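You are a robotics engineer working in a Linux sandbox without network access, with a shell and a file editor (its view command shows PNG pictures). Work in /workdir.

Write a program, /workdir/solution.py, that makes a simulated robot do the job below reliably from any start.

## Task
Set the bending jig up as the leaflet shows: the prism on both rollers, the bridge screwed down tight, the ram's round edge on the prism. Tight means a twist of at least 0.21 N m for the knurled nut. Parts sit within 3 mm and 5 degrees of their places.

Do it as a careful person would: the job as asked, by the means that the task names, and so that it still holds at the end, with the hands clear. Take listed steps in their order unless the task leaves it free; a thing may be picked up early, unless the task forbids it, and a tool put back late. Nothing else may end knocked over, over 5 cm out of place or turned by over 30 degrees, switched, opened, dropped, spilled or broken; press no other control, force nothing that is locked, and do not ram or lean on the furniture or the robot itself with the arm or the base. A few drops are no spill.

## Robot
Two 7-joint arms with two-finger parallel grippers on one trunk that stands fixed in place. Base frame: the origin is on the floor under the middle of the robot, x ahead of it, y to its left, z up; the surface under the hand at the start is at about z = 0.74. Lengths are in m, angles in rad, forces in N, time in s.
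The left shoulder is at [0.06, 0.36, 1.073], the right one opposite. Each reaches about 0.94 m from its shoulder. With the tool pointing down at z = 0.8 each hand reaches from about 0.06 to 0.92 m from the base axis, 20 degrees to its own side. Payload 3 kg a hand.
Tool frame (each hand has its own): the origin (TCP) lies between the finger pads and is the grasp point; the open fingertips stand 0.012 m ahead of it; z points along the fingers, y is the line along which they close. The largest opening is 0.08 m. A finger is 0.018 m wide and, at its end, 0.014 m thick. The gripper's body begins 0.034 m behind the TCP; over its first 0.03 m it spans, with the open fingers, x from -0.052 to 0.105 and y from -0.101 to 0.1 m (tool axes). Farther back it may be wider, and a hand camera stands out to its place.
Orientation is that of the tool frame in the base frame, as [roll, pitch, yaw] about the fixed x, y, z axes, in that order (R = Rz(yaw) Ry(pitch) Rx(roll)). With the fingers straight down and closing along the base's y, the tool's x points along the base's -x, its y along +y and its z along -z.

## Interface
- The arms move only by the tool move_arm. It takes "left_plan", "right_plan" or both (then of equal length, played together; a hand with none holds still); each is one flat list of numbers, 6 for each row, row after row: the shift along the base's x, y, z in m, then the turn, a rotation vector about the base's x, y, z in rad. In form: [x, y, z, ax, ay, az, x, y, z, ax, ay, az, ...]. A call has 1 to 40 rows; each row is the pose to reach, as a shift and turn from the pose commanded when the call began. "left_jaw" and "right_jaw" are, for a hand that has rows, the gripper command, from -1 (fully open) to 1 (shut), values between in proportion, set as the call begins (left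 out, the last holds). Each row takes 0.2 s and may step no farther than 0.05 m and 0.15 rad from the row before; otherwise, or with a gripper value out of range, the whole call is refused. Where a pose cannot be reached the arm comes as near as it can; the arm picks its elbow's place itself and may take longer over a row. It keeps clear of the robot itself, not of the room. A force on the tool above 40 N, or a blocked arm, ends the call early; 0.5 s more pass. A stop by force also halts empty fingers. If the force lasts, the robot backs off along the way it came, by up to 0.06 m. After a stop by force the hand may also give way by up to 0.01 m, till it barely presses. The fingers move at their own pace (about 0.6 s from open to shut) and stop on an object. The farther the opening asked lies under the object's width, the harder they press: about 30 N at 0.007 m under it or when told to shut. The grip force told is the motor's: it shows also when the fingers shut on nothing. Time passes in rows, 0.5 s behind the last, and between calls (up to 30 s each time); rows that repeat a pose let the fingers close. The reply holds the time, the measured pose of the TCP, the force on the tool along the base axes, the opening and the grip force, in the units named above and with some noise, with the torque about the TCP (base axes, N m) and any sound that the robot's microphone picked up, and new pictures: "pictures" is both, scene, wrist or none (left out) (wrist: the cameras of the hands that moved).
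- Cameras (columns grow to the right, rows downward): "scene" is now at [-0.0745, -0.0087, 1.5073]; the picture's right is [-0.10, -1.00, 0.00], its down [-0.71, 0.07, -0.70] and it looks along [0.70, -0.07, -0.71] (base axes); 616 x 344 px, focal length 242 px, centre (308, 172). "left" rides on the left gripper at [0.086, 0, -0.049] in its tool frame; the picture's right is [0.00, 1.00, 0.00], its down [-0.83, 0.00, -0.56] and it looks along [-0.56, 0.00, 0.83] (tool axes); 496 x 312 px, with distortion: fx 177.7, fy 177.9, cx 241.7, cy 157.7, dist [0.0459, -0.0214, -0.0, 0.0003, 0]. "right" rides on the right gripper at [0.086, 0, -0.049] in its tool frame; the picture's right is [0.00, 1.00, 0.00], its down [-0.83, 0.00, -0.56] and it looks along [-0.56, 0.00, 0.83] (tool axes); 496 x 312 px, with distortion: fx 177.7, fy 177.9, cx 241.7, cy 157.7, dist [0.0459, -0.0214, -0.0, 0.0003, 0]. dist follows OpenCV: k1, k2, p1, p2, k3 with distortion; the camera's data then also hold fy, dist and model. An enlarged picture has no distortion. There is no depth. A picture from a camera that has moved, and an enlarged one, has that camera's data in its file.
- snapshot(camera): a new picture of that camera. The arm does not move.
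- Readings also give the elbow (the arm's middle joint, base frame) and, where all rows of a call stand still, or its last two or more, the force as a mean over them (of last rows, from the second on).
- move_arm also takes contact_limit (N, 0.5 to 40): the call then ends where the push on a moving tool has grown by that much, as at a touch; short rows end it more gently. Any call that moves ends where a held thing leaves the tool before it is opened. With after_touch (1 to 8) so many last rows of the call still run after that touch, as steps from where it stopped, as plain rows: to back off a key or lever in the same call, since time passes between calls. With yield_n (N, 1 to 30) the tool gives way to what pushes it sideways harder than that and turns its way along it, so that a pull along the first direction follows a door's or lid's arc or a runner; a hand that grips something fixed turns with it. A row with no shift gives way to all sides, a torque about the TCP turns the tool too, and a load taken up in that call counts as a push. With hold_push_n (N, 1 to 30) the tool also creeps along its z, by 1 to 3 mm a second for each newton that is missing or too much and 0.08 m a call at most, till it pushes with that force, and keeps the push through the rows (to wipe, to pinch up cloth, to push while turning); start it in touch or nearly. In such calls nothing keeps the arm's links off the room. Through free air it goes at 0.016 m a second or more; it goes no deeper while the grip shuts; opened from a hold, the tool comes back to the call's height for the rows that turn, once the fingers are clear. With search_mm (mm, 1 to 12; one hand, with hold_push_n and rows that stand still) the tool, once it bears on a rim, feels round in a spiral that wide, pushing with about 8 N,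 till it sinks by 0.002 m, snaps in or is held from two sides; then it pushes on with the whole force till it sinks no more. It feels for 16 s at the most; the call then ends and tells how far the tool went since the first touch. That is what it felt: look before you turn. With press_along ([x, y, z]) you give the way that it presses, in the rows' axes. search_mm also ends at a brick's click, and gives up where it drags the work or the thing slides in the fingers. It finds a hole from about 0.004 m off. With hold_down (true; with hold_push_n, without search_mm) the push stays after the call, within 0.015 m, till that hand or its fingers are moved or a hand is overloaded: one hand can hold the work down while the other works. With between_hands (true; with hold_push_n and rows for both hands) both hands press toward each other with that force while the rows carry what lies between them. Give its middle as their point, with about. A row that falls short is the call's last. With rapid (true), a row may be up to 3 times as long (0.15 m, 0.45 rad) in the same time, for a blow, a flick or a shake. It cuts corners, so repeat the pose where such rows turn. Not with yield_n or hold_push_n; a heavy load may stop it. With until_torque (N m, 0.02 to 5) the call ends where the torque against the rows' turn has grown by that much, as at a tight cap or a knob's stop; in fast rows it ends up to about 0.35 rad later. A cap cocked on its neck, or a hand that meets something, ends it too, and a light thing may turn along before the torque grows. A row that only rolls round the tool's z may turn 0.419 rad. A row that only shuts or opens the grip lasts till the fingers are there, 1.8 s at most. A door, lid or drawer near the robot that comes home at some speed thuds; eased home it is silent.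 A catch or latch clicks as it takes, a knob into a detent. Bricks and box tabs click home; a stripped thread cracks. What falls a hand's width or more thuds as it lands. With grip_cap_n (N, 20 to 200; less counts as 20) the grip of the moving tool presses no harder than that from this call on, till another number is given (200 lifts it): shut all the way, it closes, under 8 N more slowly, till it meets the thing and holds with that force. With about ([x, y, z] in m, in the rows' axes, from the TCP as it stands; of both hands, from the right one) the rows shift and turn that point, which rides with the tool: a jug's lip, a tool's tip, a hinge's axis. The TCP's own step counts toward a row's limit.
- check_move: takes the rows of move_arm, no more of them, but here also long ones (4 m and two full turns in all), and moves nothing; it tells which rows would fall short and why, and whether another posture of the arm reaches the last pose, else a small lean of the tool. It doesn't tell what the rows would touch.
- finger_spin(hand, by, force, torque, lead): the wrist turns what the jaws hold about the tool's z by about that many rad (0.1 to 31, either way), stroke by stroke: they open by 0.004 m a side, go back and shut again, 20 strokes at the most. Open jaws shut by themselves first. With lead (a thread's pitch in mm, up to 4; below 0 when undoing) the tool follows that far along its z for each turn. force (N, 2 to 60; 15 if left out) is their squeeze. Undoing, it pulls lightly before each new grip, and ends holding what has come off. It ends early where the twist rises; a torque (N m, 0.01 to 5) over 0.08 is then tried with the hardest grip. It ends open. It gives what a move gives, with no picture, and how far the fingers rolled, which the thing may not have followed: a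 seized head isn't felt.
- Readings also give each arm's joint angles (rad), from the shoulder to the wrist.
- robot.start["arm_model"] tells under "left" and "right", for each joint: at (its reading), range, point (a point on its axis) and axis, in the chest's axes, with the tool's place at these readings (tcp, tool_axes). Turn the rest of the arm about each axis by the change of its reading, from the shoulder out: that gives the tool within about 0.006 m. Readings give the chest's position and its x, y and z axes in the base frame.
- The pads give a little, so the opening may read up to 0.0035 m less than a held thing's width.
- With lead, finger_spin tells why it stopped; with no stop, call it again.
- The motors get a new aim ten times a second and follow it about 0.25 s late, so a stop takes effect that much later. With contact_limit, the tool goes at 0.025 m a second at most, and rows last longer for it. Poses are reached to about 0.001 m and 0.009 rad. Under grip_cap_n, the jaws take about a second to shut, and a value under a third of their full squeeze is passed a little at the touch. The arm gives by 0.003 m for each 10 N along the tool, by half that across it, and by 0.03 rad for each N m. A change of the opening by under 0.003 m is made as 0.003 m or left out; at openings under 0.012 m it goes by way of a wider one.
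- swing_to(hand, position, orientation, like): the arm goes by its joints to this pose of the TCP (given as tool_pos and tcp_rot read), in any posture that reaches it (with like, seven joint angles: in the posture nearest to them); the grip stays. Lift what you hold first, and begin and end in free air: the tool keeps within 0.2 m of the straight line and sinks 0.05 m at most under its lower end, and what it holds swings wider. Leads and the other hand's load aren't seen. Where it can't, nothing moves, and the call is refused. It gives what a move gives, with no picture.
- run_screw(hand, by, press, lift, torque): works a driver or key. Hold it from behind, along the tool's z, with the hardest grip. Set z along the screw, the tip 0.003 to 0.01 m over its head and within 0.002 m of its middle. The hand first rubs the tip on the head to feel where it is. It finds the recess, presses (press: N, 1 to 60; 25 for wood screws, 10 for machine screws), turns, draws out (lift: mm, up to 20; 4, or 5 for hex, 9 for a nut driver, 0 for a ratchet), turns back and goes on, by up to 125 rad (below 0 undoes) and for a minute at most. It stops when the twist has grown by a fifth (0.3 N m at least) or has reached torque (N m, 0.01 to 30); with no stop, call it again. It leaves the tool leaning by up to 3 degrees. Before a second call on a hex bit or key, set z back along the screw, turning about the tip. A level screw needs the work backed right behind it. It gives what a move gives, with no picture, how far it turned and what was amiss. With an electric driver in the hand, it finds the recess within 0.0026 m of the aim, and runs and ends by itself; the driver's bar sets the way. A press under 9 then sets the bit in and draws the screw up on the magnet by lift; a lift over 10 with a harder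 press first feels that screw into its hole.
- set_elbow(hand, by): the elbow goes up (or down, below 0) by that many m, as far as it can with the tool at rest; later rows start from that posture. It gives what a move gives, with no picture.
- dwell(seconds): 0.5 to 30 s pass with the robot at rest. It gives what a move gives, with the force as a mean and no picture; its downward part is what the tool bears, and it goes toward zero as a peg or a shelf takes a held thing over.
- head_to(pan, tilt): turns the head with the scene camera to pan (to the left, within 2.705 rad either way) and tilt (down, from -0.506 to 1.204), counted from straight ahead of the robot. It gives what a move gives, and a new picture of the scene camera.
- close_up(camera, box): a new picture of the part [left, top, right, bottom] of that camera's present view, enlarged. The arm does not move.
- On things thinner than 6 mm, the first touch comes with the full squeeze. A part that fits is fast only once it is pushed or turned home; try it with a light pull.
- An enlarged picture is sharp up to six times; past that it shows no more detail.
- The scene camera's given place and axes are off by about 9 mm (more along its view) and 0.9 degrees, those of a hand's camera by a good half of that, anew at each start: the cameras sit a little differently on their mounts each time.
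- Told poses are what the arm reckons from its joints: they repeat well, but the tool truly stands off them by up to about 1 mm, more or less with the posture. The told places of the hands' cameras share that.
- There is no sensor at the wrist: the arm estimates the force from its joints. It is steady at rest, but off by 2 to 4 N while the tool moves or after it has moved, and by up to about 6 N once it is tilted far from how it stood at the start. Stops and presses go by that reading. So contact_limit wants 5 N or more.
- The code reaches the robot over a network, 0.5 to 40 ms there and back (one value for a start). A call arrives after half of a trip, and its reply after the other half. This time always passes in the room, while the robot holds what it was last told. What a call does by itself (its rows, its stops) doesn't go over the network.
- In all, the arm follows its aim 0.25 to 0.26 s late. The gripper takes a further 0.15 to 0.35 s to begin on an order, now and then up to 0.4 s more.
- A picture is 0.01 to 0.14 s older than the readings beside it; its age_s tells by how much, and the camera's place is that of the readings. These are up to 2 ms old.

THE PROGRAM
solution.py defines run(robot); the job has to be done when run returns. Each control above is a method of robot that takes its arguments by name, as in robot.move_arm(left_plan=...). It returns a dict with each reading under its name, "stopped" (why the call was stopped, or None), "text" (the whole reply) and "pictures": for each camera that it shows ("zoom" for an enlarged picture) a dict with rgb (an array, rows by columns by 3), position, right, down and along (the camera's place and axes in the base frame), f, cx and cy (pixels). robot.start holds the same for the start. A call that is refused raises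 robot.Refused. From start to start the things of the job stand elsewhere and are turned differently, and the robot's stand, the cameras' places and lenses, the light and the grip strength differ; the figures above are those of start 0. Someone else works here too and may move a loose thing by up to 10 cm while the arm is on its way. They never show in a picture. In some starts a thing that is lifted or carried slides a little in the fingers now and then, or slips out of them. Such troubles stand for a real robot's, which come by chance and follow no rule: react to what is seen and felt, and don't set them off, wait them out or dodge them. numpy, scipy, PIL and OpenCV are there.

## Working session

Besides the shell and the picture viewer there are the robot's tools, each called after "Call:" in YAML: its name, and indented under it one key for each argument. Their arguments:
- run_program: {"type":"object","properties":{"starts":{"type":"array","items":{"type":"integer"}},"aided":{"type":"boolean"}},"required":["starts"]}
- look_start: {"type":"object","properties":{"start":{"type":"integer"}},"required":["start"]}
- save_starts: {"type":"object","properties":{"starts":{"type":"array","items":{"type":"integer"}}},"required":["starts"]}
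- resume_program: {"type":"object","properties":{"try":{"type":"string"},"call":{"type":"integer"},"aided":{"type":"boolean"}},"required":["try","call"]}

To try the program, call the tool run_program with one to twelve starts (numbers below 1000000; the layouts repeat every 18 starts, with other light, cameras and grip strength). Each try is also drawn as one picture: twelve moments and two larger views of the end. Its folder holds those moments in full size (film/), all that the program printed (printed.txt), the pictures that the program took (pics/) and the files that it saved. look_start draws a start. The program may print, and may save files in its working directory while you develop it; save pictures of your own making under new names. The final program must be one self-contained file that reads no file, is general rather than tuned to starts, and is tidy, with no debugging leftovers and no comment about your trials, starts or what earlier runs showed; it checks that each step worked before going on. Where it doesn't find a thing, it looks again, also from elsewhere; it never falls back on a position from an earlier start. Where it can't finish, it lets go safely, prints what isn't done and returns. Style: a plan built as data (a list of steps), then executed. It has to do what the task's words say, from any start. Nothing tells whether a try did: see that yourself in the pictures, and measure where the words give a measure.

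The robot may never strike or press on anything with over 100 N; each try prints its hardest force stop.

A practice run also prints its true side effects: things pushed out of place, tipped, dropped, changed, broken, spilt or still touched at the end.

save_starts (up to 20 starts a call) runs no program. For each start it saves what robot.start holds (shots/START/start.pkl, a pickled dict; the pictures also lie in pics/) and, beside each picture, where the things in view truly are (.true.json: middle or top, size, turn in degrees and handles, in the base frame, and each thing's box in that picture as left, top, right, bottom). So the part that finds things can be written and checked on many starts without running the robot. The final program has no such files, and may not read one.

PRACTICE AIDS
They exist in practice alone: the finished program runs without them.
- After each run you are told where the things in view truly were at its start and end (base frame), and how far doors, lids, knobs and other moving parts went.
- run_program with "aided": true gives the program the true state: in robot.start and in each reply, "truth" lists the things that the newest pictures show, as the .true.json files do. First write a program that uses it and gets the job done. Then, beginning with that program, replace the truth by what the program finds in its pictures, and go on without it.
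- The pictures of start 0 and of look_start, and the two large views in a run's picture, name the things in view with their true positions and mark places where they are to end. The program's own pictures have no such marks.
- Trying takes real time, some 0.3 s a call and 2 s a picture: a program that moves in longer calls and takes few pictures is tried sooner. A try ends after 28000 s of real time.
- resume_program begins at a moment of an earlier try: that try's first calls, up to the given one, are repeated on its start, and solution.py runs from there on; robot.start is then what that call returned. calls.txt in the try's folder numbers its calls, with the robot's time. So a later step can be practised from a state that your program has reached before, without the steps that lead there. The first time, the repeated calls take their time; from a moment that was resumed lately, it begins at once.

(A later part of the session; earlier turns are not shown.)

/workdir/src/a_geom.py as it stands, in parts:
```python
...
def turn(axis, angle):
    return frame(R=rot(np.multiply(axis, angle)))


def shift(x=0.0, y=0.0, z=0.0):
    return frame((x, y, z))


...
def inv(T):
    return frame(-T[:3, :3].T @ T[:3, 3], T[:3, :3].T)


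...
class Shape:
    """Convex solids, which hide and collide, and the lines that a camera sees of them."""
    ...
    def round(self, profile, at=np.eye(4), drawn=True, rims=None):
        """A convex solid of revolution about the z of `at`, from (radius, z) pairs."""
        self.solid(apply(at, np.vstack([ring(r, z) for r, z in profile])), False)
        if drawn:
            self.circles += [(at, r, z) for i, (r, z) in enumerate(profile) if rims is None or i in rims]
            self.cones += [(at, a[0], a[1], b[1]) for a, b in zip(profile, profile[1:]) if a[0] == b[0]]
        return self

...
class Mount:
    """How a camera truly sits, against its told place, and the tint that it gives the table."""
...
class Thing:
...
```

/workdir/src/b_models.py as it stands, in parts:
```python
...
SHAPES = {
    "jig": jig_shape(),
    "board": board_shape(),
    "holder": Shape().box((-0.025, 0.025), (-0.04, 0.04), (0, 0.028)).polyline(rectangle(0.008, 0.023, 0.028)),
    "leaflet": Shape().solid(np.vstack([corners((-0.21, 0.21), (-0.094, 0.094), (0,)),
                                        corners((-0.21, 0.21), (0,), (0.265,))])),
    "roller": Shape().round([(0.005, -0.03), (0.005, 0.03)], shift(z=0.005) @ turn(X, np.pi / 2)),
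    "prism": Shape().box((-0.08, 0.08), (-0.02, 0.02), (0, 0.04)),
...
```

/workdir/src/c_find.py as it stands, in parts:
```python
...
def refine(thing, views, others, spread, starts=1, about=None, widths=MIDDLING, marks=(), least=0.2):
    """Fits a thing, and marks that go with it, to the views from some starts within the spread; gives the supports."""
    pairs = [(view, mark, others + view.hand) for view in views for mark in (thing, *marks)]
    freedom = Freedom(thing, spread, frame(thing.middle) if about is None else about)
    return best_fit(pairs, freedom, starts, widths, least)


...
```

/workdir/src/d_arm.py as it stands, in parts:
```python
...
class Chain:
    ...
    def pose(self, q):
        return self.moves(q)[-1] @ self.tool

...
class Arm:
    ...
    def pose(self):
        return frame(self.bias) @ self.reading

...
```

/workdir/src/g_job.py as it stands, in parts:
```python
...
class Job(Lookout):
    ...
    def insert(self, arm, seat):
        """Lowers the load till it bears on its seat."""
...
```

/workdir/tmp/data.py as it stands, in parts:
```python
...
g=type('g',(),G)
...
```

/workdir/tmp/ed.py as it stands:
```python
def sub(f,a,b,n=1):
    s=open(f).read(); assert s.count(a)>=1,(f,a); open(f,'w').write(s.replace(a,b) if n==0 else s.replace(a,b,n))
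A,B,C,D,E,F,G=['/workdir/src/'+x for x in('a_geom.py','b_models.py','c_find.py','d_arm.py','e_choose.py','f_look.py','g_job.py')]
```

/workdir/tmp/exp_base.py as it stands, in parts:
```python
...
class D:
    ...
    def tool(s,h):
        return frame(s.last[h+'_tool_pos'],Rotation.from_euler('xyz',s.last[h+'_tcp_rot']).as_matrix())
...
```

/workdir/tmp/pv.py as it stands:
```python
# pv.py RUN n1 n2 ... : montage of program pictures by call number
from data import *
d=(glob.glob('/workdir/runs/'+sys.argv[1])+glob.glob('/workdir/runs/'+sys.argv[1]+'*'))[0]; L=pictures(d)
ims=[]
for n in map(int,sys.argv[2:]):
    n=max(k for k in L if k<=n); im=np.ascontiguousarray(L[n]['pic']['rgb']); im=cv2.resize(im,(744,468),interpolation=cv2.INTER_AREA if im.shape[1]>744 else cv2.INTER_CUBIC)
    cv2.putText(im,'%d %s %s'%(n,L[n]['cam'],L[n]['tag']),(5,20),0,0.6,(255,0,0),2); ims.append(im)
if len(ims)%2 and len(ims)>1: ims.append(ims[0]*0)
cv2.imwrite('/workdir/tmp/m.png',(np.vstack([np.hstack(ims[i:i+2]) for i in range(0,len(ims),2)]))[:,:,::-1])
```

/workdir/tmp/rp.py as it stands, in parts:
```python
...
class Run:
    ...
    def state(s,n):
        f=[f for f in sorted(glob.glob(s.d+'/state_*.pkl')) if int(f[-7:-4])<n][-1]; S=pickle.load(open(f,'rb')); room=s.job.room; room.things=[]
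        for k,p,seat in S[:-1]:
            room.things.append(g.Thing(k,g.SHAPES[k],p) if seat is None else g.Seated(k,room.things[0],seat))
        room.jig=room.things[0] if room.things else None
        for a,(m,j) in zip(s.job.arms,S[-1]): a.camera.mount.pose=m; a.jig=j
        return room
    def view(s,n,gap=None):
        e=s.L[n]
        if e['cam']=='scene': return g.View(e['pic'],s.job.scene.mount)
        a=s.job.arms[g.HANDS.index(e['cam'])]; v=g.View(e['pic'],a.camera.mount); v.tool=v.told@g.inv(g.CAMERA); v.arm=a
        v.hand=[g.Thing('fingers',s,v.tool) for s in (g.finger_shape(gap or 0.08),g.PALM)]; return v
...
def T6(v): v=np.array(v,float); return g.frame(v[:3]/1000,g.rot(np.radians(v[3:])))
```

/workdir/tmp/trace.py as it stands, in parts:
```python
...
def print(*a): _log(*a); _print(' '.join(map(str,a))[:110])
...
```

View /workdir/tmp/m.png

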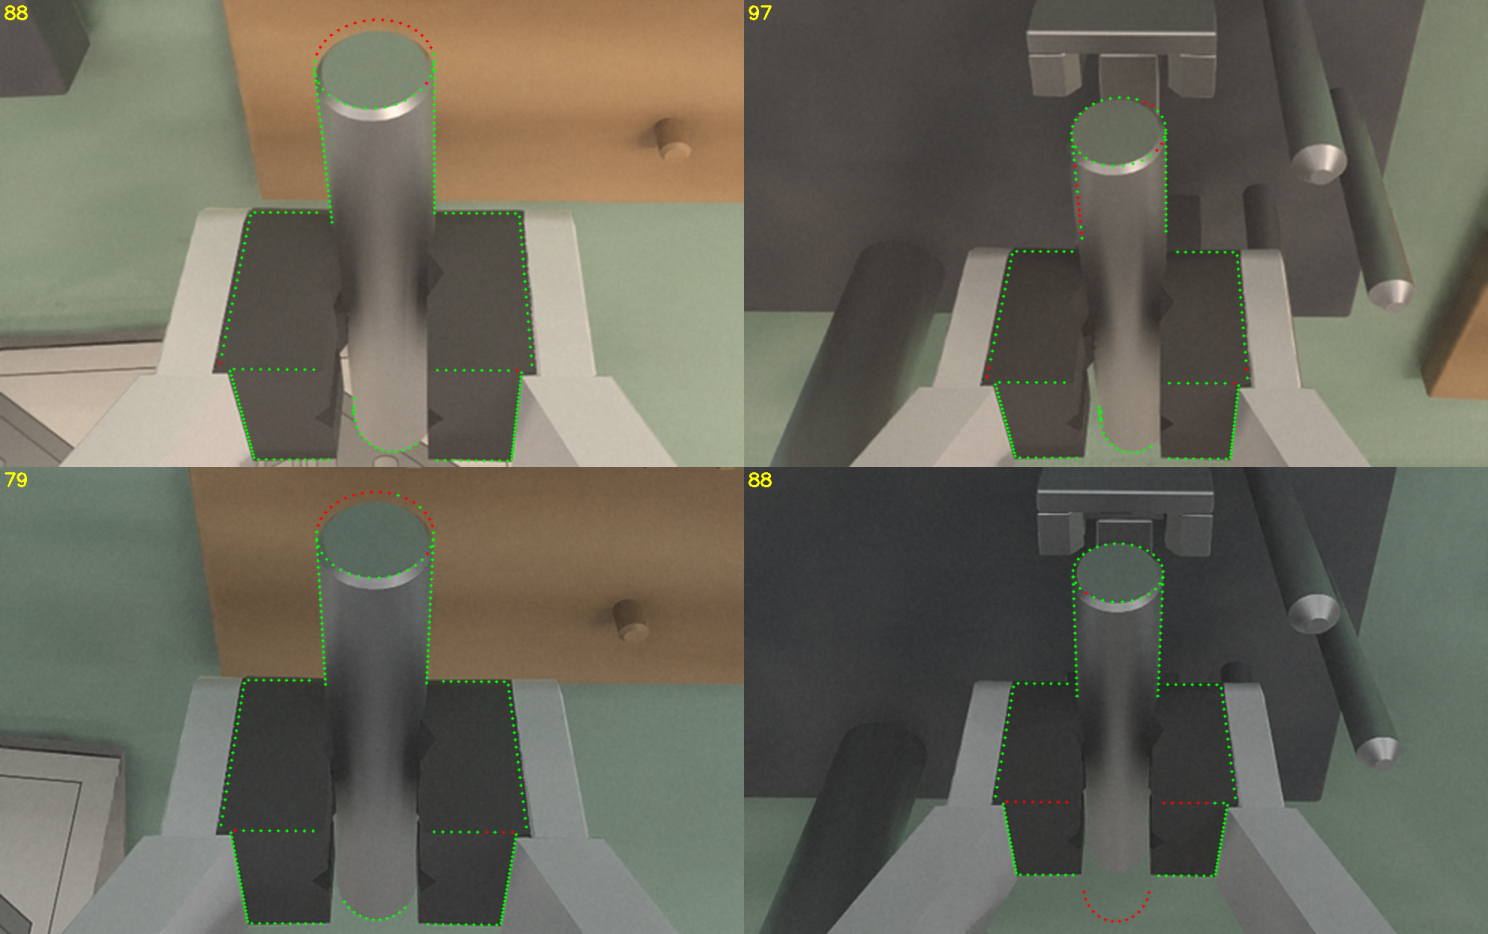

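```bash
cd /workdir/tmp && cat > u7.py <<'E'
from rp import *
cases=[]
for d in sorted(glob.glob('/workdir/runs/022_*'))+sorted(glob.glob('/workdir/runs/021_*'))[:6]:
    R=Run(os.path.basename(d)); L=open(d+'/trace.txt').read().split('\n'); cnt=0
    for i,l in enumerate(L):
        if '=====' in l: step=l; cnt=0
        m=re.match(r'\s*(\d+)\s+\d+\s+measure_load \[.*?\] (\[.*?\]) err',l)
        if m and 'roller in' in step and cnt<3:
            n=int(m[1]); R.state(n); v=R.view(n,0.0087); cnt+=1
            mount=g.Mount(); mount.pose=v.mount.pose.copy(); v.mount=mount
            tr=[t for t in R.L[n]['truth'] if 'roller' in t['name']]
            if tr: cases.append((os.path.basename(d),n,cnt,v,T6(eval(m[2])),max(tr,key=lambda t:t['centre'][2])))
print(len(cases))
def shape(c,ch):
    at=g.shift(z=0.005)@g.turn(g.X,np.pi/2)
    if not c: return g.SHAPES['roller']
    return g.Shape().round([(0.005-c,-0.03),(0.005,-0.03+ch),(0.005,0.03-ch),(0.005-c,0.03)],at)
for c,ch in eval(sys.argv[1]):
    sh=shape(c/1000,ch/1000); out=[]
    for d,n,cnt,v,T,tr in cases:
        if cnt==1: cur=T
        t=g.Thing('roller',sh,v.tool@cur)
        for _ in range(3): s=g.refine(t,[v],[],(0.003,0.0005,0.003,0.02,0.15,0.02),1,v.tool@g.shift(z=0.005),g.CLOSE,least=0)[0]
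        cur=g.inv(v.tool)@t.pose
        out.append([s,*((t.middle-tr['centre'])*1000),abs(np.degrees(np.arcsin(t.pose[2,1])))-abs(90-tr['tilt'])])
    out=np.array(out); print(c,ch,'sup %.3f'%out[:,0].mean(),'min %.2f'%out[:,0].min(),'mean',out[:,1:].mean(0).round(2),'sd',out[:,1:].std(0).round(2),'max',np.abs(out[:,1:]).max(0).round(1),flush=True)
E
(OMP_NUM_THREADS=1 python3 u7.py "[(0,0),(.4,.4),(.5,.5),(.6,.6)]" > o1.txt 2>&1 &  OMP_NUM_THREADS=1 python3 u7.py "[(.7,.7),(.8,.8),(1,1),(.5,1)]" > o2.txt 2>&1; wait); cat o1.txt o2.txt
```

```text
111
0 0 sup 0.939 min 0.62 mean [ 0.8   0.24  0.12 -0.14] sd [1.16 1.01 0.75 1.35] max [5.  3.6 3.2 7.4]
0.4 0.4 sup 0.927 min 0.80 mean [ 0.52  0.26  0.24 -0.02] sd [0.99 1.   0.57 0.58] max [3.2 3.6 1.8 2.3]
0.5 0.5 sup 0.952 min 0.83 mean [0.41 0.27 0.3  0.08] sd [0.99 1.   0.57 0.52] max [3.1 3.6 1.9 2. ]
0.6 0.6 sup 0.952 min 0.79 mean [0.16 0.28 0.43 0.01] sd [0.98 1.   0.57 0.44] max [2.8 3.6 2.1 1.8]
111
0.7 0.7 sup 0.951 min 0.83 mean [-0.1   0.29  0.57 -0.06] sd [0.98 1.   0.58 0.48] max [2.5 3.6 2.2 1.8]
0.8 0.8 sup 0.946 min 0.84 mean [-0.24  0.29  0.63 -0.03] sd [0.98 1.   0.57 0.56] max [2.4 3.6 2.2 2.5]
1 1 sup 0.856 min 0.76 mean [-0.36  0.3   0.62  0.08] sd [0.98 1.   0.56 0.55] max [2.3 3.6 2.3 2.9]
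0.5 1 sup 0.958 min 0.84 mean [0.33 0.26 0.26 0.29] sd [0.98 1.   0.58 0.59] max [3.2 3.6 1.8 3.1]
```

```bash
cd /workdir && python3 - <<'E'
import sys; sys.path.insert(0,'tmp')
from ed import *
sub(B,'''    "roller": Shape().round([(0.005, -0.03), (0.005, 0.03)], shift(z=0.005) @ turn(X, np.pi / 2)),''','''    "roller": Shape().round([(0.0045, -0.03), (0.005, -0.0294), (0.005, 0.0294), (0.0045, 0.03)],
                            shift(z=0.005) @ turn(X, np.pi / 2)),''')
E
awk '/recover >/{f=1} f{print}' runs/022_start41/trace.txt | cut -c1-210 | grep -v "^      [bhnr]" | head -24;  echo; awk '/recover >/{f=1} f{print}' runs/022_start48/trace.txt | cut -c1-210 | grep -v "^      [bhnp]\|^      ram" | head -40; cd tmp; python3 pv.py 022_start48 90 93 96 120
```

```text
 129  232 recover > 
 133  248  check_jig [0.88] jig [757.2, -10.0, 810.0] yaw -90 tilt 0 err [-0.8, 0.0, 0.0] tilt 0 
 137  248  survey 
      prism [758.1, -10.4, 811.6] yaw -90 tilt 2 err [-2.9, -0.4, 3.6] tilt 8
 137  248 recover done (cpu 21)
 137  248 ===== lay the prism on the rollers
 137  248 choose_grip right [758.5, -41.4, 819.6] yaw 90 lean 2 > [757.2, -41.0, 812.5] yaw 90 lean 0 op 60  
lay the prism on the rollers: the prism isn't where it was
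 139  274 recover > 
 143  283  check_jig [0.87] jig [757.2, -10.0, 810.0] yaw -90 tilt 0 err [-0.8, 0.0, 0.0] tilt 0 
 150  307  survey 
      prism [816.4, -135.6, 760.0] yaw 135 tilt 0 err [55.4, -125.6, -48.0] tilt 8 (cpu 20)
 150  307 recover done (cpu 23)
 150  307 ===== lay the prism on the rollers
 150  307 choose_grip right [794.4, -113.7, 772.0] yaw -45 lean 0 > [760.1, -39.4, 816.5] yaw 90 lean 0 op 60  
lay the prism on the rollers: the prism isn't where it was
 153  315 recover > 
 156  324  check_jig [0.7] jig [757.2, -10.0, 810.0] yaw -90 tilt 0 err [-0.8, 0.0, 0.0] tilt 0 
 174  366  survey 
      prism [813.0, 117.0, 760.0] yaw 44 tilt 0 err [52.0, 127.0, -48.0] tilt 8 (cpu 22)
 174  366 recover done (cpu 25)
 174  366 ===== lay the prism on the rollers
 174  366 choose_grip left [790.8, 95.3, 772.0] yaw 44 lean 0 > [757.3, 21.0, 816.5] yaw -90 lean 0 op 60  
lay the prism on the rollers: the prism isn't where it was

  72  158 recover > 
  77  168  check_jig [0.87] jig [709.1, 39.2, 810.0] yaw -90 tilt 0 err [1.1, -0.8, 0.0] tilt 0 
  87  193  survey 
      roller [560.8, 233.0, 760.7] yaw 153 tilt 0 err [-8.2, 5.0, 7.7] tilt 90 (cpu 21)
  87  193 recover done (cpu 24)
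  87  193 ===== lay the left roller in its saddle
  87  193 choose_grip left [563.9, 231.3, 770.6] yaw 63 lean 20 > [707.9, 90.4, 790.3] yaw -0 lean 0 op 20  
  90  199  measure True [0.84] roller [567.1, 225.7, 756.8] yaw 153 tilt 3 err [-1.9, -2.3, 3.8] tilt 90 
  90  199 hover False 
  90  199 choose_grip NONE 
  90  199 choose_grip left [563.6, 228.1, 768.6] yaw -27 lean 20 > [500.0, 60.0, 757.5] yaw -30 lean 0 op 70 rough 
  93  207  measure True [0.89] roller [565.3, 228.5, 755.8] yaw 161 tilt 8 err [-3.7, 0.5, 2.8] tilt 90 
  93  207 hover False 
  93  207 choose_grip NONE 
  93  207 choose_grip left [564.7, 226.8, 768.2] yaw -19 lean 8 > [500.0, 60.0, 757.5] yaw -30 lean 0 op 80 rough 
  96  212  measure True [0.87] roller [565.4, 226.9, 755.7] yaw 158 tilt 8 err [-3.6, -1.1, 2.7] tilt 90 
  96  212 hover True 
  99  217  measure True [0.92, 0.92] roller [567.4, 227.4, 753.4] yaw 152 tilt 0 err [-1.6, -0.6, 0.4] tilt 90 
 100  219 take False gap 80.2 
 100  219 choose_grip NONE 
 100  219 choose_grip NONE 
 100  219 choose_push NONE 
lay the left roller in its saddle: the roller can't be taken where it lies
 100  219 recover > 
 104  233  check_jig [0.85] jig [709.1, 39.2, 810.0] yaw -90 tilt 0 err [1.1, -0.8, 0.0] tilt 0 
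 109  233  survey 
      roller [562.0, 222.6, 760.7] yaw 151 tilt 0 err [-7.0, -5.4, 7.7] tilt 90 (cpu 21)
 109  233 recover done (cpu 24)
 109  233 ===== lay the left roller in its saddle
 109  233 choose_grip left [563.1, 220.9, 771.0] yaw 61 lean 11 > [708.2, 89.2, 790.3] yaw -0 lean 5 op 20  
 112  262  measure True [0.83] roller [566.4, 225.1, 757.6] yaw 153 tilt 3 err [-2.6, -2.9, 4.6] tilt 90 
 112  262 hover False 
 112  262 choose_grip NONE 
 112  262 choose_grip left [564.7, 226.6, 769.9] yaw -27 lean 11 > [500.0, 60.0, 757.5] yaw -30 lean 0 op 70 rough 
 115  270  measure True [0.89] roller [564.4, 232.6, 759.6] yaw 152 tilt 0 err [-4.6, 4.6, 6.6] tilt 90 
 115  270 hover False 
 115  270 choose_grip NONE 
 115  270 choose_grip left [564.4, 232.6, 770.1] yaw -28 lean 0 > [500.0, 60.0, 755.5] yaw -30 lean 0 op 80 rough 
 118  276  measure True [0.86] roller [565.1, 232.4, 759.5] yaw 152 tilt 0 err [-3.9, 4.4, 6.5] tilt 90 
 118  276 hover False 
```

View /workdir/tmp/m.png

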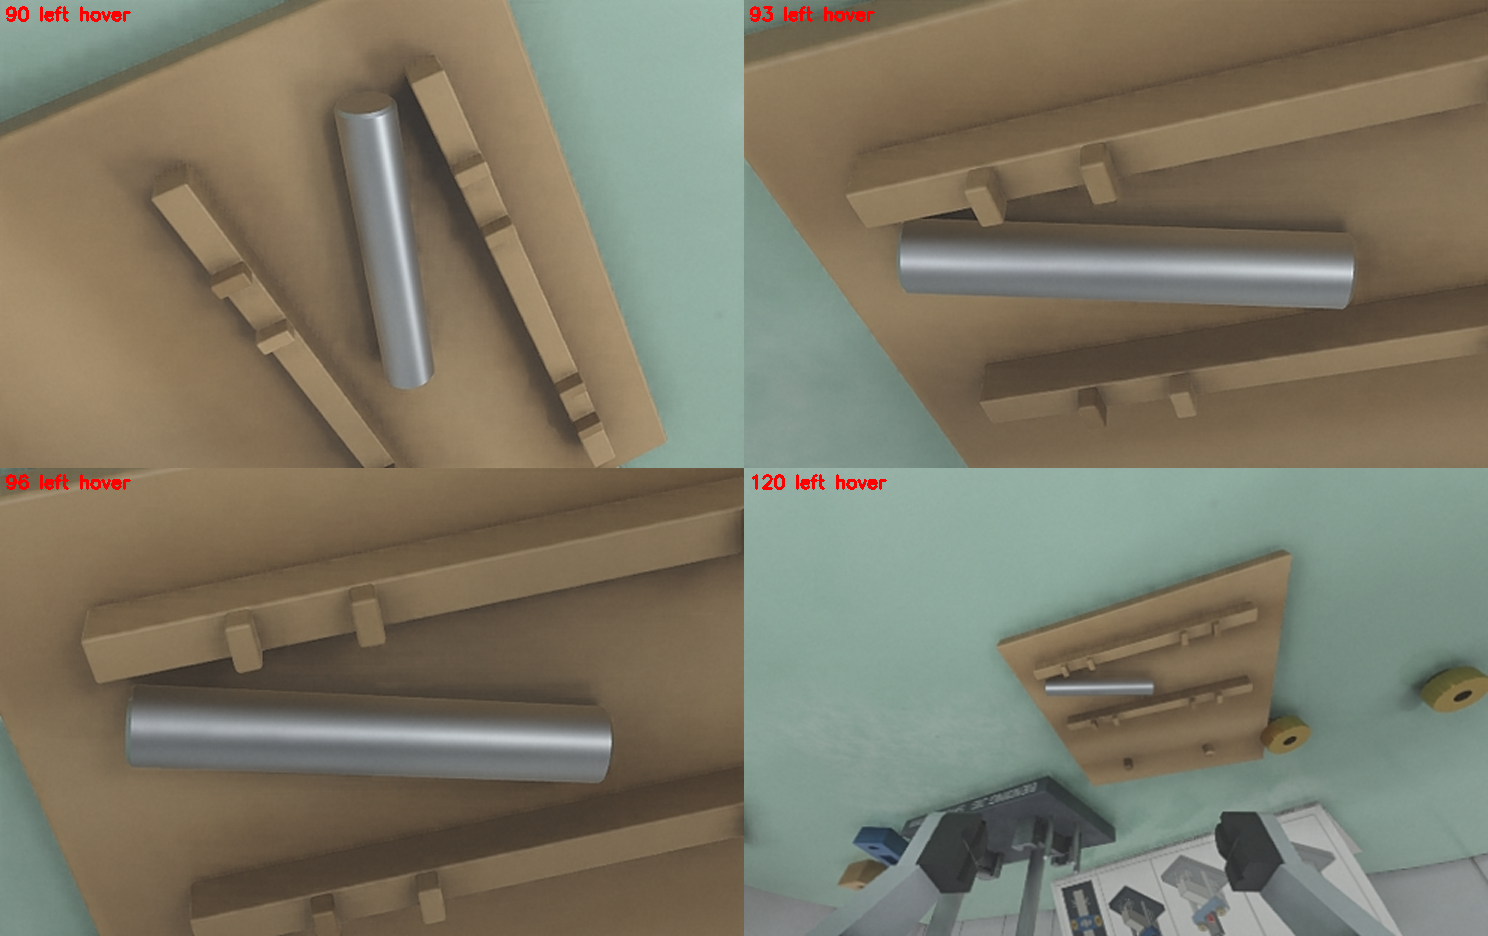

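```bash
cd /workdir && wc -l src/*.py && cat src/a_geom.py
```

```text
  471 src/a_geom.py
  166 src/b_models.py
  190 src/c_find.py
  295 src/d_arm.py
  222 src/e_choose.py
  244 src/f_look.py
  346 src/g_job.py
 1934 total
import contextlib
import heapq
import itertools
from functools import cached_property, lru_cache
from typing import NamedTuple

import cv2
import numpy as np
from scipy.optimize import least_squares
from scipy.spatial import ConvexHull
from scipy.spatial.transform import Rotation

HANDS = ("left", "right")
X, Y, Z = np.eye(3)
LEVEL = 0.74
RANGE = np.array([[0.2, -0.62], [1.12, 0.62]])
deg = np.radians


# ---------------------------------------------------------------- frames

def frame(p=(0, 0, 0), R=None):
    T = np.eye(4)
    T[:3, 3] = p
    if R is not None:
        T[:3, :3] = R
    return T


def rot(vector):
    return cv2.Rodrigues(np.asarray(vector, float))[0]


def rotvec(R):
    return Rotation.from_matrix(R[:3, :3]).as_rotvec()


def turn(axis, angle):
    return frame(R=rot(np.multiply(axis, angle)))


def shift(x=0.0, y=0.0, z=0.0):
    return frame((x, y, z))


def twist(v):
    return frame(v[:3], rot(v[3:]))


def inv(T):
    return frame(-T[:3, :3].T @ T[:3, 3], T[:3, :3].T)


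def apply(T, points):
    return np.asarray(points, float) @ T[:3, :3].T + T[:3, 3]


def unit(v):
    return v / np.maximum(np.linalg.norm(v, axis=-1, keepdims=True), 1e-12)


def heading(v):
    return np.arctan2(v[1], v[0])


def angle_between(a, b):
    return np.arccos(np.clip(unit(a) @ unit(b), -1, 1))


def apart(A, B):
    """Distance and angle between two frames."""
    return np.linalg.norm(A[:3, 3] - B[:3, 3]), np.linalg.norm(rotvec(A[:3, :3] @ B[:3, :3].T))


def between(A, B, s):
    w = rotvec(B[:3, :3] @ A[:3, :3].T)
    return frame(A[:3, 3] + s * (B[:3, 3] - A[:3, 3]), rot(s * w) @ A[:3, :3])


DOWN = frame(R=np.diag([-1.0, 1.0, -1.0]))


def tool_pose(p, yaw=0.0, lean=(0, 0, 0)):
    """The tool with its fingers down, leant by a rotation vector and then turned about the vertical."""
    return frame(p, rot(yaw * Z) @ rot(lean)) @ DOWN


def yaw_and_lean(T):
    R = (T @ DOWN)[:3, :3]
    lean = unit(np.cross(Z, R[:, 2])) * angle_between(Z, R[:, 2])
    yaw = heading((rot(-lean) @ R)[:, 0])
    return yaw, rot(-yaw * Z) @ lean


def line(A, B, step=0.04):
    distance, angle = apart(A, B)
    n = int(max(distance / step, angle / 0.13)) + 1
    return [between(A, B, (i + 1) / n) for i in range(n)]


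def raised(T, z):
    return shift(z=z - T[2, 3]) @ T


# ---------------------------------------------------------------- shapes

def ring(radius, z, n=16):
    a = np.arange(n) * 2 * np.pi / n
    return np.c_[radius * np.cos(a), radius * np.sin(a), np.full(n, z)]


def corners(xs, ys, zs):
    return np.array(list(itertools.product(xs, ys, zs)), float)


class Shape:
    """Convex solids, which hide and collide, and the lines that a camera sees of them."""

    def __init__(self):
        self.solids, self.tips, self.lines, self.seams, self.circles, self.cones = [], [], [], [], [], []

    def solid(self, points, drawn=True):
        hull = ConvexHull(points)
        _, first, face = np.unique(np.round(hull.equations, 5) + 0.0, axis=0, return_index=True,
                                   return_inverse=True)
        self.solids.append((hull.equations[first], hull.points[hull.simplices]))
        self.tips.append(hull.points[hull.vertices])
        for i, (corner, others) in enumerate(zip(hull.simplices, hull.neighbors)):
            for k, j in enumerate(others):
                ends, normals = hull.points[np.delete(corner, k)], hull.equations[[i, j], :3]
                if drawn and j > i and normals[0] @ normals[1] < 0.8:
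                    self.lines.append(ends)
                elif drawn and j > i and normals[0] @ normals[1] < 0.999:
                    self.seams.append((ends, normals))
        return self

    def box(self, xs, ys, zs, drawn=True):
        return self.solid(corners(xs, ys, zs), drawn)

    def round(self, profile, at=np.eye(4), drawn=True, rims=None):
        """A convex solid of revolution about the z of `at`, from (radius, z) pairs."""
        self.solid(apply(at, np.vstack([ring(r, z) for r, z in profile])), False)
        if drawn:
            self.circles += [(at, r, z) for i, (r, z) in enumerate(profile) if rims is None or i in rims]
            self.cones += [(at, a[0], a[1], b[1]) for a, b in zip(profile, profile[1:]) if a[0] == b[0]]
        return self

    def circle(self, radius, z, at=np.eye(4)):
        self.circles.append((at, radius, z))
        return self

    def polyline(self, points):
        self.lines += [np.array(pair, float) for pair in zip(points, points[1:])]
        return self

    @cached_property
    def vertices(self):
        return np.vstack(self.tips)

    @cached_property
    def bounds(self):
        return np.array([self.vertices.min(axis=0), self.vertices.max(axis=0)])

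    @cached_property
    def middle(self):
        return self.bounds.mean(axis=0)

    @cached_property
    def hull(self):
        return corners(*self.bounds.T)

    @cached_property
    def planes(self):
        sizes = [len(p) for p, _ in self.solids]
        return np.vstack([p for p, _ in self.solids]), np.cumsum([0] + sizes[:-1])

    @cached_property
    def skin(self):
        """Points all over the surface."""
        points, step = [], max(0.003, np.ptp(self.bounds, axis=0).max() / 50)
        for a, b, c in np.vstack([t for _, t in self.solids]):
            a, b, c = max(((a, b, c), (b, c, a), (c, a, b)), key=lambda t: -np.linalg.norm(t[1] - t[2]))
            nu, nv = (int(np.linalg.norm(d) / step * 1.5) + 2 for d in (b - a, c - b))
            u, v = np.mgrid[0:1:nu * 1j, 0:1:nv * 1j].reshape(2, -1, 1)
            points.append(a + u * (b - a) + u * v * (c - b))
        points = np.vstack(points)
        return np.vstack([self.vertices, points[np.unique(np.round(points / step), axis=0, return_index=True)[1]]])

    def distance(self, points):
        """A lower bound of each point's distance; below zero inside."""
        planes, starts = self.planes
        return np.maximum.reduceat(points @ planes[:, :3].T + planes[:, 3], starts, axis=1).min(axis=1)

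    def hides(self, eye, points, inset=0.0004):
        """Which points have a solid between them and the eye."""
        planes, starts = self.planes
        near = planes[:, :3] @ eye + planes[:, 3] + inset
        far = points @ planes[:, :3].T + planes[:, 3] + inset
        t = near / np.where(near == far, 1e-12, near - far)
        enter = np.where(near > 0, np.where(far > 0, 2.0, t), 0.0)
        leave = np.where((near <= 0) & (far > 0), t, 1.0)
        return (np.maximum.reduceat(enter, starts, axis=1) < np.minimum.reduceat(leave, starts, axis=1)).any(axis=1)

    def outline(self, eye, step):
        """Points and directions of the lines that are seen from the eye."""
        lines, points, ways = list(self.lines), [], []
        lines += [ends for ends, normals in self.seams if np.prod(normals @ (eye - ends[0])) < 0]
        for at, r, z0, z1 in self.cones:
            e = apply(inv(at), eye)
            spread = np.arccos(min(1.0, r / max(np.hypot(e[0], e[1]), 1e-9)))
            for a in (heading(e) - spread, heading(e) + spread):
                lines.append(apply(at, [[r * np.cos(a), r * np.sin(a), z] for z in (z0, z1)]))
        for a, b in lines:
            n = int(np.linalg.norm(b - a) / step)
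            points.append(a + (b - a) * (np.arange(n)[:, None] + 0.5) / max(n, 1))
            ways.append(np.tile(unit(b - a), (n, 1)))
        for at, r, z in self.circles:
            rim = ring(r, z, max(6, int(2 * np.pi * r / step)))
            points.append(apply(at, rim))
            ways.append(unit(np.cross(Z, rim)) @ at[:3, :3].T)
        points, ways = np.vstack(points), np.vstack(ways)
        seen = ~self.hides(eye, points) if self.solids else np.ones(len(points), bool)
        return points[seen], ways[seen]


# ---------------------------------------------------------------- pictures

class Mount:
    """How a camera truly sits, against its told place, and the tint that it gives the table."""

    def __init__(self):
        self.pose, self.table = np.eye(4), np.zeros(3)


class View:
    """A picture with its camera's geometry, and the means to enlarge it round some points."""

    def __init__(self, picture, mount, closer=None):
        self.rgb = np.asarray(picture["rgb"])
        self.smooth = cv2.GaussianBlur(self.rgb.astype(np.float32), (0, 0), 0.7)
        axes = np.column_stack([picture[k] for k in ("right", "down", "along")])
        self.told = frame(picture["position"], Rotation.from_matrix(axes).as_matrix())
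        self.mount, self.tool, self.hand, self.closer = mount, None, [], closer
        self.focal = np.array([picture["f"], picture.get("fy", picture["f"])])
        self.centre = np.array([picture["cx"], picture["cy"]]) - 0.5
        self.dist = picture.get("dist", (0.0, 0.0))[:2]
        self.size = np.array(self.rgb.shape[1::-1])

    @property
    def pose(self):
        return self.told @ self.mount.pose

    def project(self, points):
        q = apply(inv(self.pose), points)
        xy = q[..., :2] / np.maximum(q[..., 2:], 1e-3)
        r2 = np.minimum((xy ** 2).sum(axis=-1, keepdims=True), 3.0)
        return xy * (1 + self.dist[0] * r2 + self.dist[1] * r2 ** 2) * self.focal + self.centre

    def rays(self, pixels):
        bent = xy = (np.asarray(pixels, float) - self.centre) / self.focal
        for _ in range(6):
            r2 = np.minimum((xy ** 2).sum(axis=-1, keepdims=True), 3.0)
            xy = bent / (1 + self.dist[0] * r2 + self.dist[1] * r2 ** 2)
        return np.concatenate([xy, np.ones_like(xy[..., :1])], axis=-1) @ self.pose[:3, :3].T

    def on_level(self, pixels, z):
        rays, eye = self.rays(pixels), self.pose[:3, 3]
        return eye + rays * (z - eye[2]) / np.minimum(rays[..., 2:], -1e-3)

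    def inside(self, pixels, border=2):
        return ((pixels > border) & (pixels < self.size - 1 - border)).all(axis=-1)

    def tints(self, pixels):
        """Red and blue against green, and brightness: all as logarithms, and against the table's."""
        light = np.log(self.sample(pixels) + 2)
        return light @ np.array([[1, 0, 1 / 3], [-1, -1, 1 / 3], [0, 1, 1 / 3]]) - self.mount.table

    def pixel_size(self, point):
        return max(apply(inv(self.pose), point)[2], 0.03) / self.focal[0]

    def sample(self, pixels, image=None):
        flat = pixels.astype(np.float32).reshape(len(pixels), -1, 2)
        image = self.smooth if image is None else image
        values = cv2.remap(image, flat, None, cv2.INTER_LINEAR, borderMode=cv2.BORDER_REPLICATE)
        return values.reshape(pixels.shape[:-1] + image.shape[2:])


class Camera:
    def __init__(self, robot, name):
        self.robot, self.name, self.mount = robot, name, Mount()
        self.whole = View(robot.start["pictures"][name], self.mount)
        pixels = self.whole.project(corners(np.linspace(*RANGE[:, 0], 60), np.linspace(*RANGE[:, 1], 100), (LEVEL,)))
        tints = self.whole.tints(pixels[self.whole.inside(pixels)])
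        pallor = tints[:, 0] + tints[:, 1]
        self.mount.table = np.median(tints[pallor < np.percentile(pallor, 15) + 0.05], axis=0)

    def take(self, points=None, told=None):
        """A new picture: all that the camera sees, or enlarged round the points."""
        if points is None:
            return View(self.robot.snapshot(camera=self.name)["pictures"][self.name], self.mount, self.take)
        if told is not None:
            self.whole.told = told
        full = self.whole.size
        pixels = np.clip(self.whole.project(points), 0, full)
        size = full * np.clip(((np.ptp(pixels, axis=0) + 8) / full).max(), 1 / 5, 1)
        corner = np.clip((pixels.min(axis=0) + pixels.max(axis=0) - size) / 2, 0, full - size)
        box = [int(round(v)) for v in (*corner, *(corner + size))]
        return View(self.robot.close_up(camera=self.name, box=box)["pictures"]["zoom"], self.mount, self.take)


class Thing:
    def __init__(self, kind, shape, pose):
        self.kind, self.shape, self.pose = kind, shape, pose
        self.seat, self.views = None, []

    @property
    def place(self):
        return self.pose[:3, 3]

    @property
    def middle(self):
        return apply(self.pose, self.shape.middle)

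    @property
    def hull(self):
        return apply(self.pose, self.shape.hull)

    @property
    def surroundings(self):
        return self.middle + 1.3 * (self.hull - self.middle)

    @property
    def bottom(self):
        return apply(self.pose, self.shape.vertices)[:, 2].min()

    def at(self, pose):
        return Thing(self.kind, self.shape, pose)

    def distance(self, points):
        return self.shape.distance(apply(inv(self.pose), points))

    def hides(self, eye, points, inset=-0.001):
        back = inv(self.pose)
        return self.shape.hides(apply(back, eye), apply(back, points), inset)


class Seated(Thing):
    """A part that sits in the jig, and so goes with it."""

    def __init__(self, kind, jig, seat):
        self.kind, self.shape, self.jig, self.seat = kind, SHAPES[kind], jig, seat

    @property
    def pose(self):
        return self.jig.pose @ self.seat


class Edges:
    """A thing's lines in a view, and the picture's steps of colour across them."""

    def __init__(self, view, thing, reach, screens=(), spacing=5):
        self.view, self.thing = view, thing
        eye = view.pose[:3, 3]
        self.scale = view.pixel_size(thing.place)
        points, ways = thing.shape.outline(apply(inv(thing.pose), eye), spacing * self.scale)
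        world = apply(thing.pose, points)
        pixels = view.project(world)
        along = view.project(apply(thing.pose, points + 1e-4 * ways)) - pixels
        keep = view.inside(pixels, 3) & (np.linalg.norm(along, axis=1) > 0.25e-4 / self.scale)
        if thing.kind == "ram":
            keep &= world[:, 2] > LEVEL + 0.008  # steel mirrors the table, so its lowest lines don't show
        for screen in screens:
            if screen is not thing and keep.any():
                keep[keep] = ~screen.hides(eye, world[keep])
        self.points, self.pixels, along = points[keep], pixels[keep], unit(along[keep])
        self.normals = along[:, ::-1] * (1, -1)
        self.reach = int(np.clip(reach / self.scale, 3, 120))
        self.steps = np.zeros((0, 2 * self.reach + 1))
        if keep.any():
            across = np.arange(-self.reach - 1, self.reach + 2)[None, :, None] * self.normals[:, None]
            colour = sum(view.sample(self.pixels[:, None] + across + k * along[:, None]) for k in (-1.5, 0, 1.5)) / 3
            light = 40 + colour.mean(axis=2)
            change = np.linalg.norm(colour[:, 2:] - colour[:, :-2], axis=2) / light[:, 1:-1]
            self.steps = change / (change + 0.1)

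    def offsets(self):
        """How far each line has moved across itself since the picture was sampled, in pixels."""
        moved = self.view.project(apply(self.thing.pose, self.points)) - self.pixels
        return (moved * self.normals).sum(axis=1)

    def nearest(self, offsets, width):
        """The likeliest step near each offset, and its weight."""
        s = self.steps
        peak = (s[:, 1:-1] >= s[:, :-2]) & (s[:, 1:-1] > s[:, 2:]) & (s[:, 1:-1] > 0.25)
        bend = np.minimum(s[:, :-2] - 2 * s[:, 1:-1] + s[:, 2:], -1e-6)
        where = np.arange(1 - self.reach, self.reach) + np.clip(0.5 * (s[:, :-2] - s[:, 2:]) / bend, -0.5, 0.5)
        weight = peak * s[:, 1:-1] ** 2 / (1 + ((where - offsets[:, None]) / width) ** 2) ** 2
        best = np.arange(len(s)), weight.argmax(axis=1)
        return where[best], weight[best]

    def borne_out(self):
        """Which of the lines' points lie on a step of the picture."""
        if not len(self.points):
            return []
        offsets, width = self.offsets(), max(1.2, 0.0005 / self.scale)
        where, weight = self.nearest(offsets, width)
        return (weight > 0) & (np.abs(where - offsets) < width)


def supports(edges):
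    """For each view, the share of the lines that it bears out."""
    points = [np.concatenate([e.borne_out() for e in same]) for _, same in itertools.groupby(edges, lambda e: e.view)]
    return [float(p.sum() / max(len(p), 1)) for p in points]


class Freedom:
    """Ways in which a pose may change: twists in the frame `about`, scaled to what is expected."""

    def __init__(self, owner, spread, about=None):
        self.owner, self.first = owner, owner.pose.copy()
        self.about = self.first if about is None else about
        self.twists = np.diag(np.asarray(spread, float))[np.flatnonzero(spread)]
        self.value = np.zeros(len(self.twists))

    def set(self, value):
        self.value = np.array(value, float)
        self.owner.pose = self.about @ twist(self.value @ self.twists) @ inv(self.about) @ self.first


def slopes(edges, freedoms):
    """The offsets of all lines, and how they change with each freedom."""
    base, columns = np.concatenate([e.offsets() for e in edges]), []
    for freedom in freedoms:
        value = freedom.value
        for step in 0.01 * np.eye(len(value)):
            freedom.set(value + step)
            columns.append((np.concatenate([e.offsets() for e in edges]) - base) / 0.01)
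        freedom.set(value)
    return base, np.column_stack(columns)


def fit(pairs, freedoms, widths=(0.002, 0.001, 0.0005, 0.0003)):
    """Moves the poses till the lines of each (view, thing, screens) lie on the picture's; gives their edges."""
    for width in widths:
        edges = [Edges(view, thing, 3 * width, screens) for view, thing, screens in pairs]
        used = [e for e in edges if len(e.points)]
        for _ in range(4 if used else 0):
            base, J = slopes(used, freedoms)
            parts = np.split(base, np.cumsum([len(e.points) for e in used])[:-1])
            found = [e.nearest(o, max(0.8, width / e.scale)) for e, o in zip(used, parts)]
            where, weight = (np.concatenate(v) for v in zip(*found))
            value = np.concatenate([f.value for f in freedoms])
            JW = J.T * weight * 0.1
            value += np.linalg.solve(JW @ J + np.eye(len(value)), JW @ (where - base) - value)
            for f, v in zip(freedoms, np.split(value, np.cumsum([len(f.value) for f in freedoms])[:-1])):
                f.set(v)
    return edges


def best_fit(pairs, freedom, starts, widths, least=0.0):
    """The best of some fits from within a freedom's spread; it gives up if the first has less support than `least`."""
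    results = []
    for k, start in enumerate(np.random.default_rng(0).uniform(-1, 1, (starts, len(freedom.value)))):
        freedom.set(start * (k > 0))
        support = supports(fit(pairs, [freedom], widths))
        results.append((np.mean(support) - 0.004 * freedom.value @ freedom.value, freedom.value, support))
        if min(support) > 0.9 or (k == 0 and max(support) < least):
            break
    _, value, support = max(results, key=lambda r: r[0])
    freedom.set(value)
    return support
```

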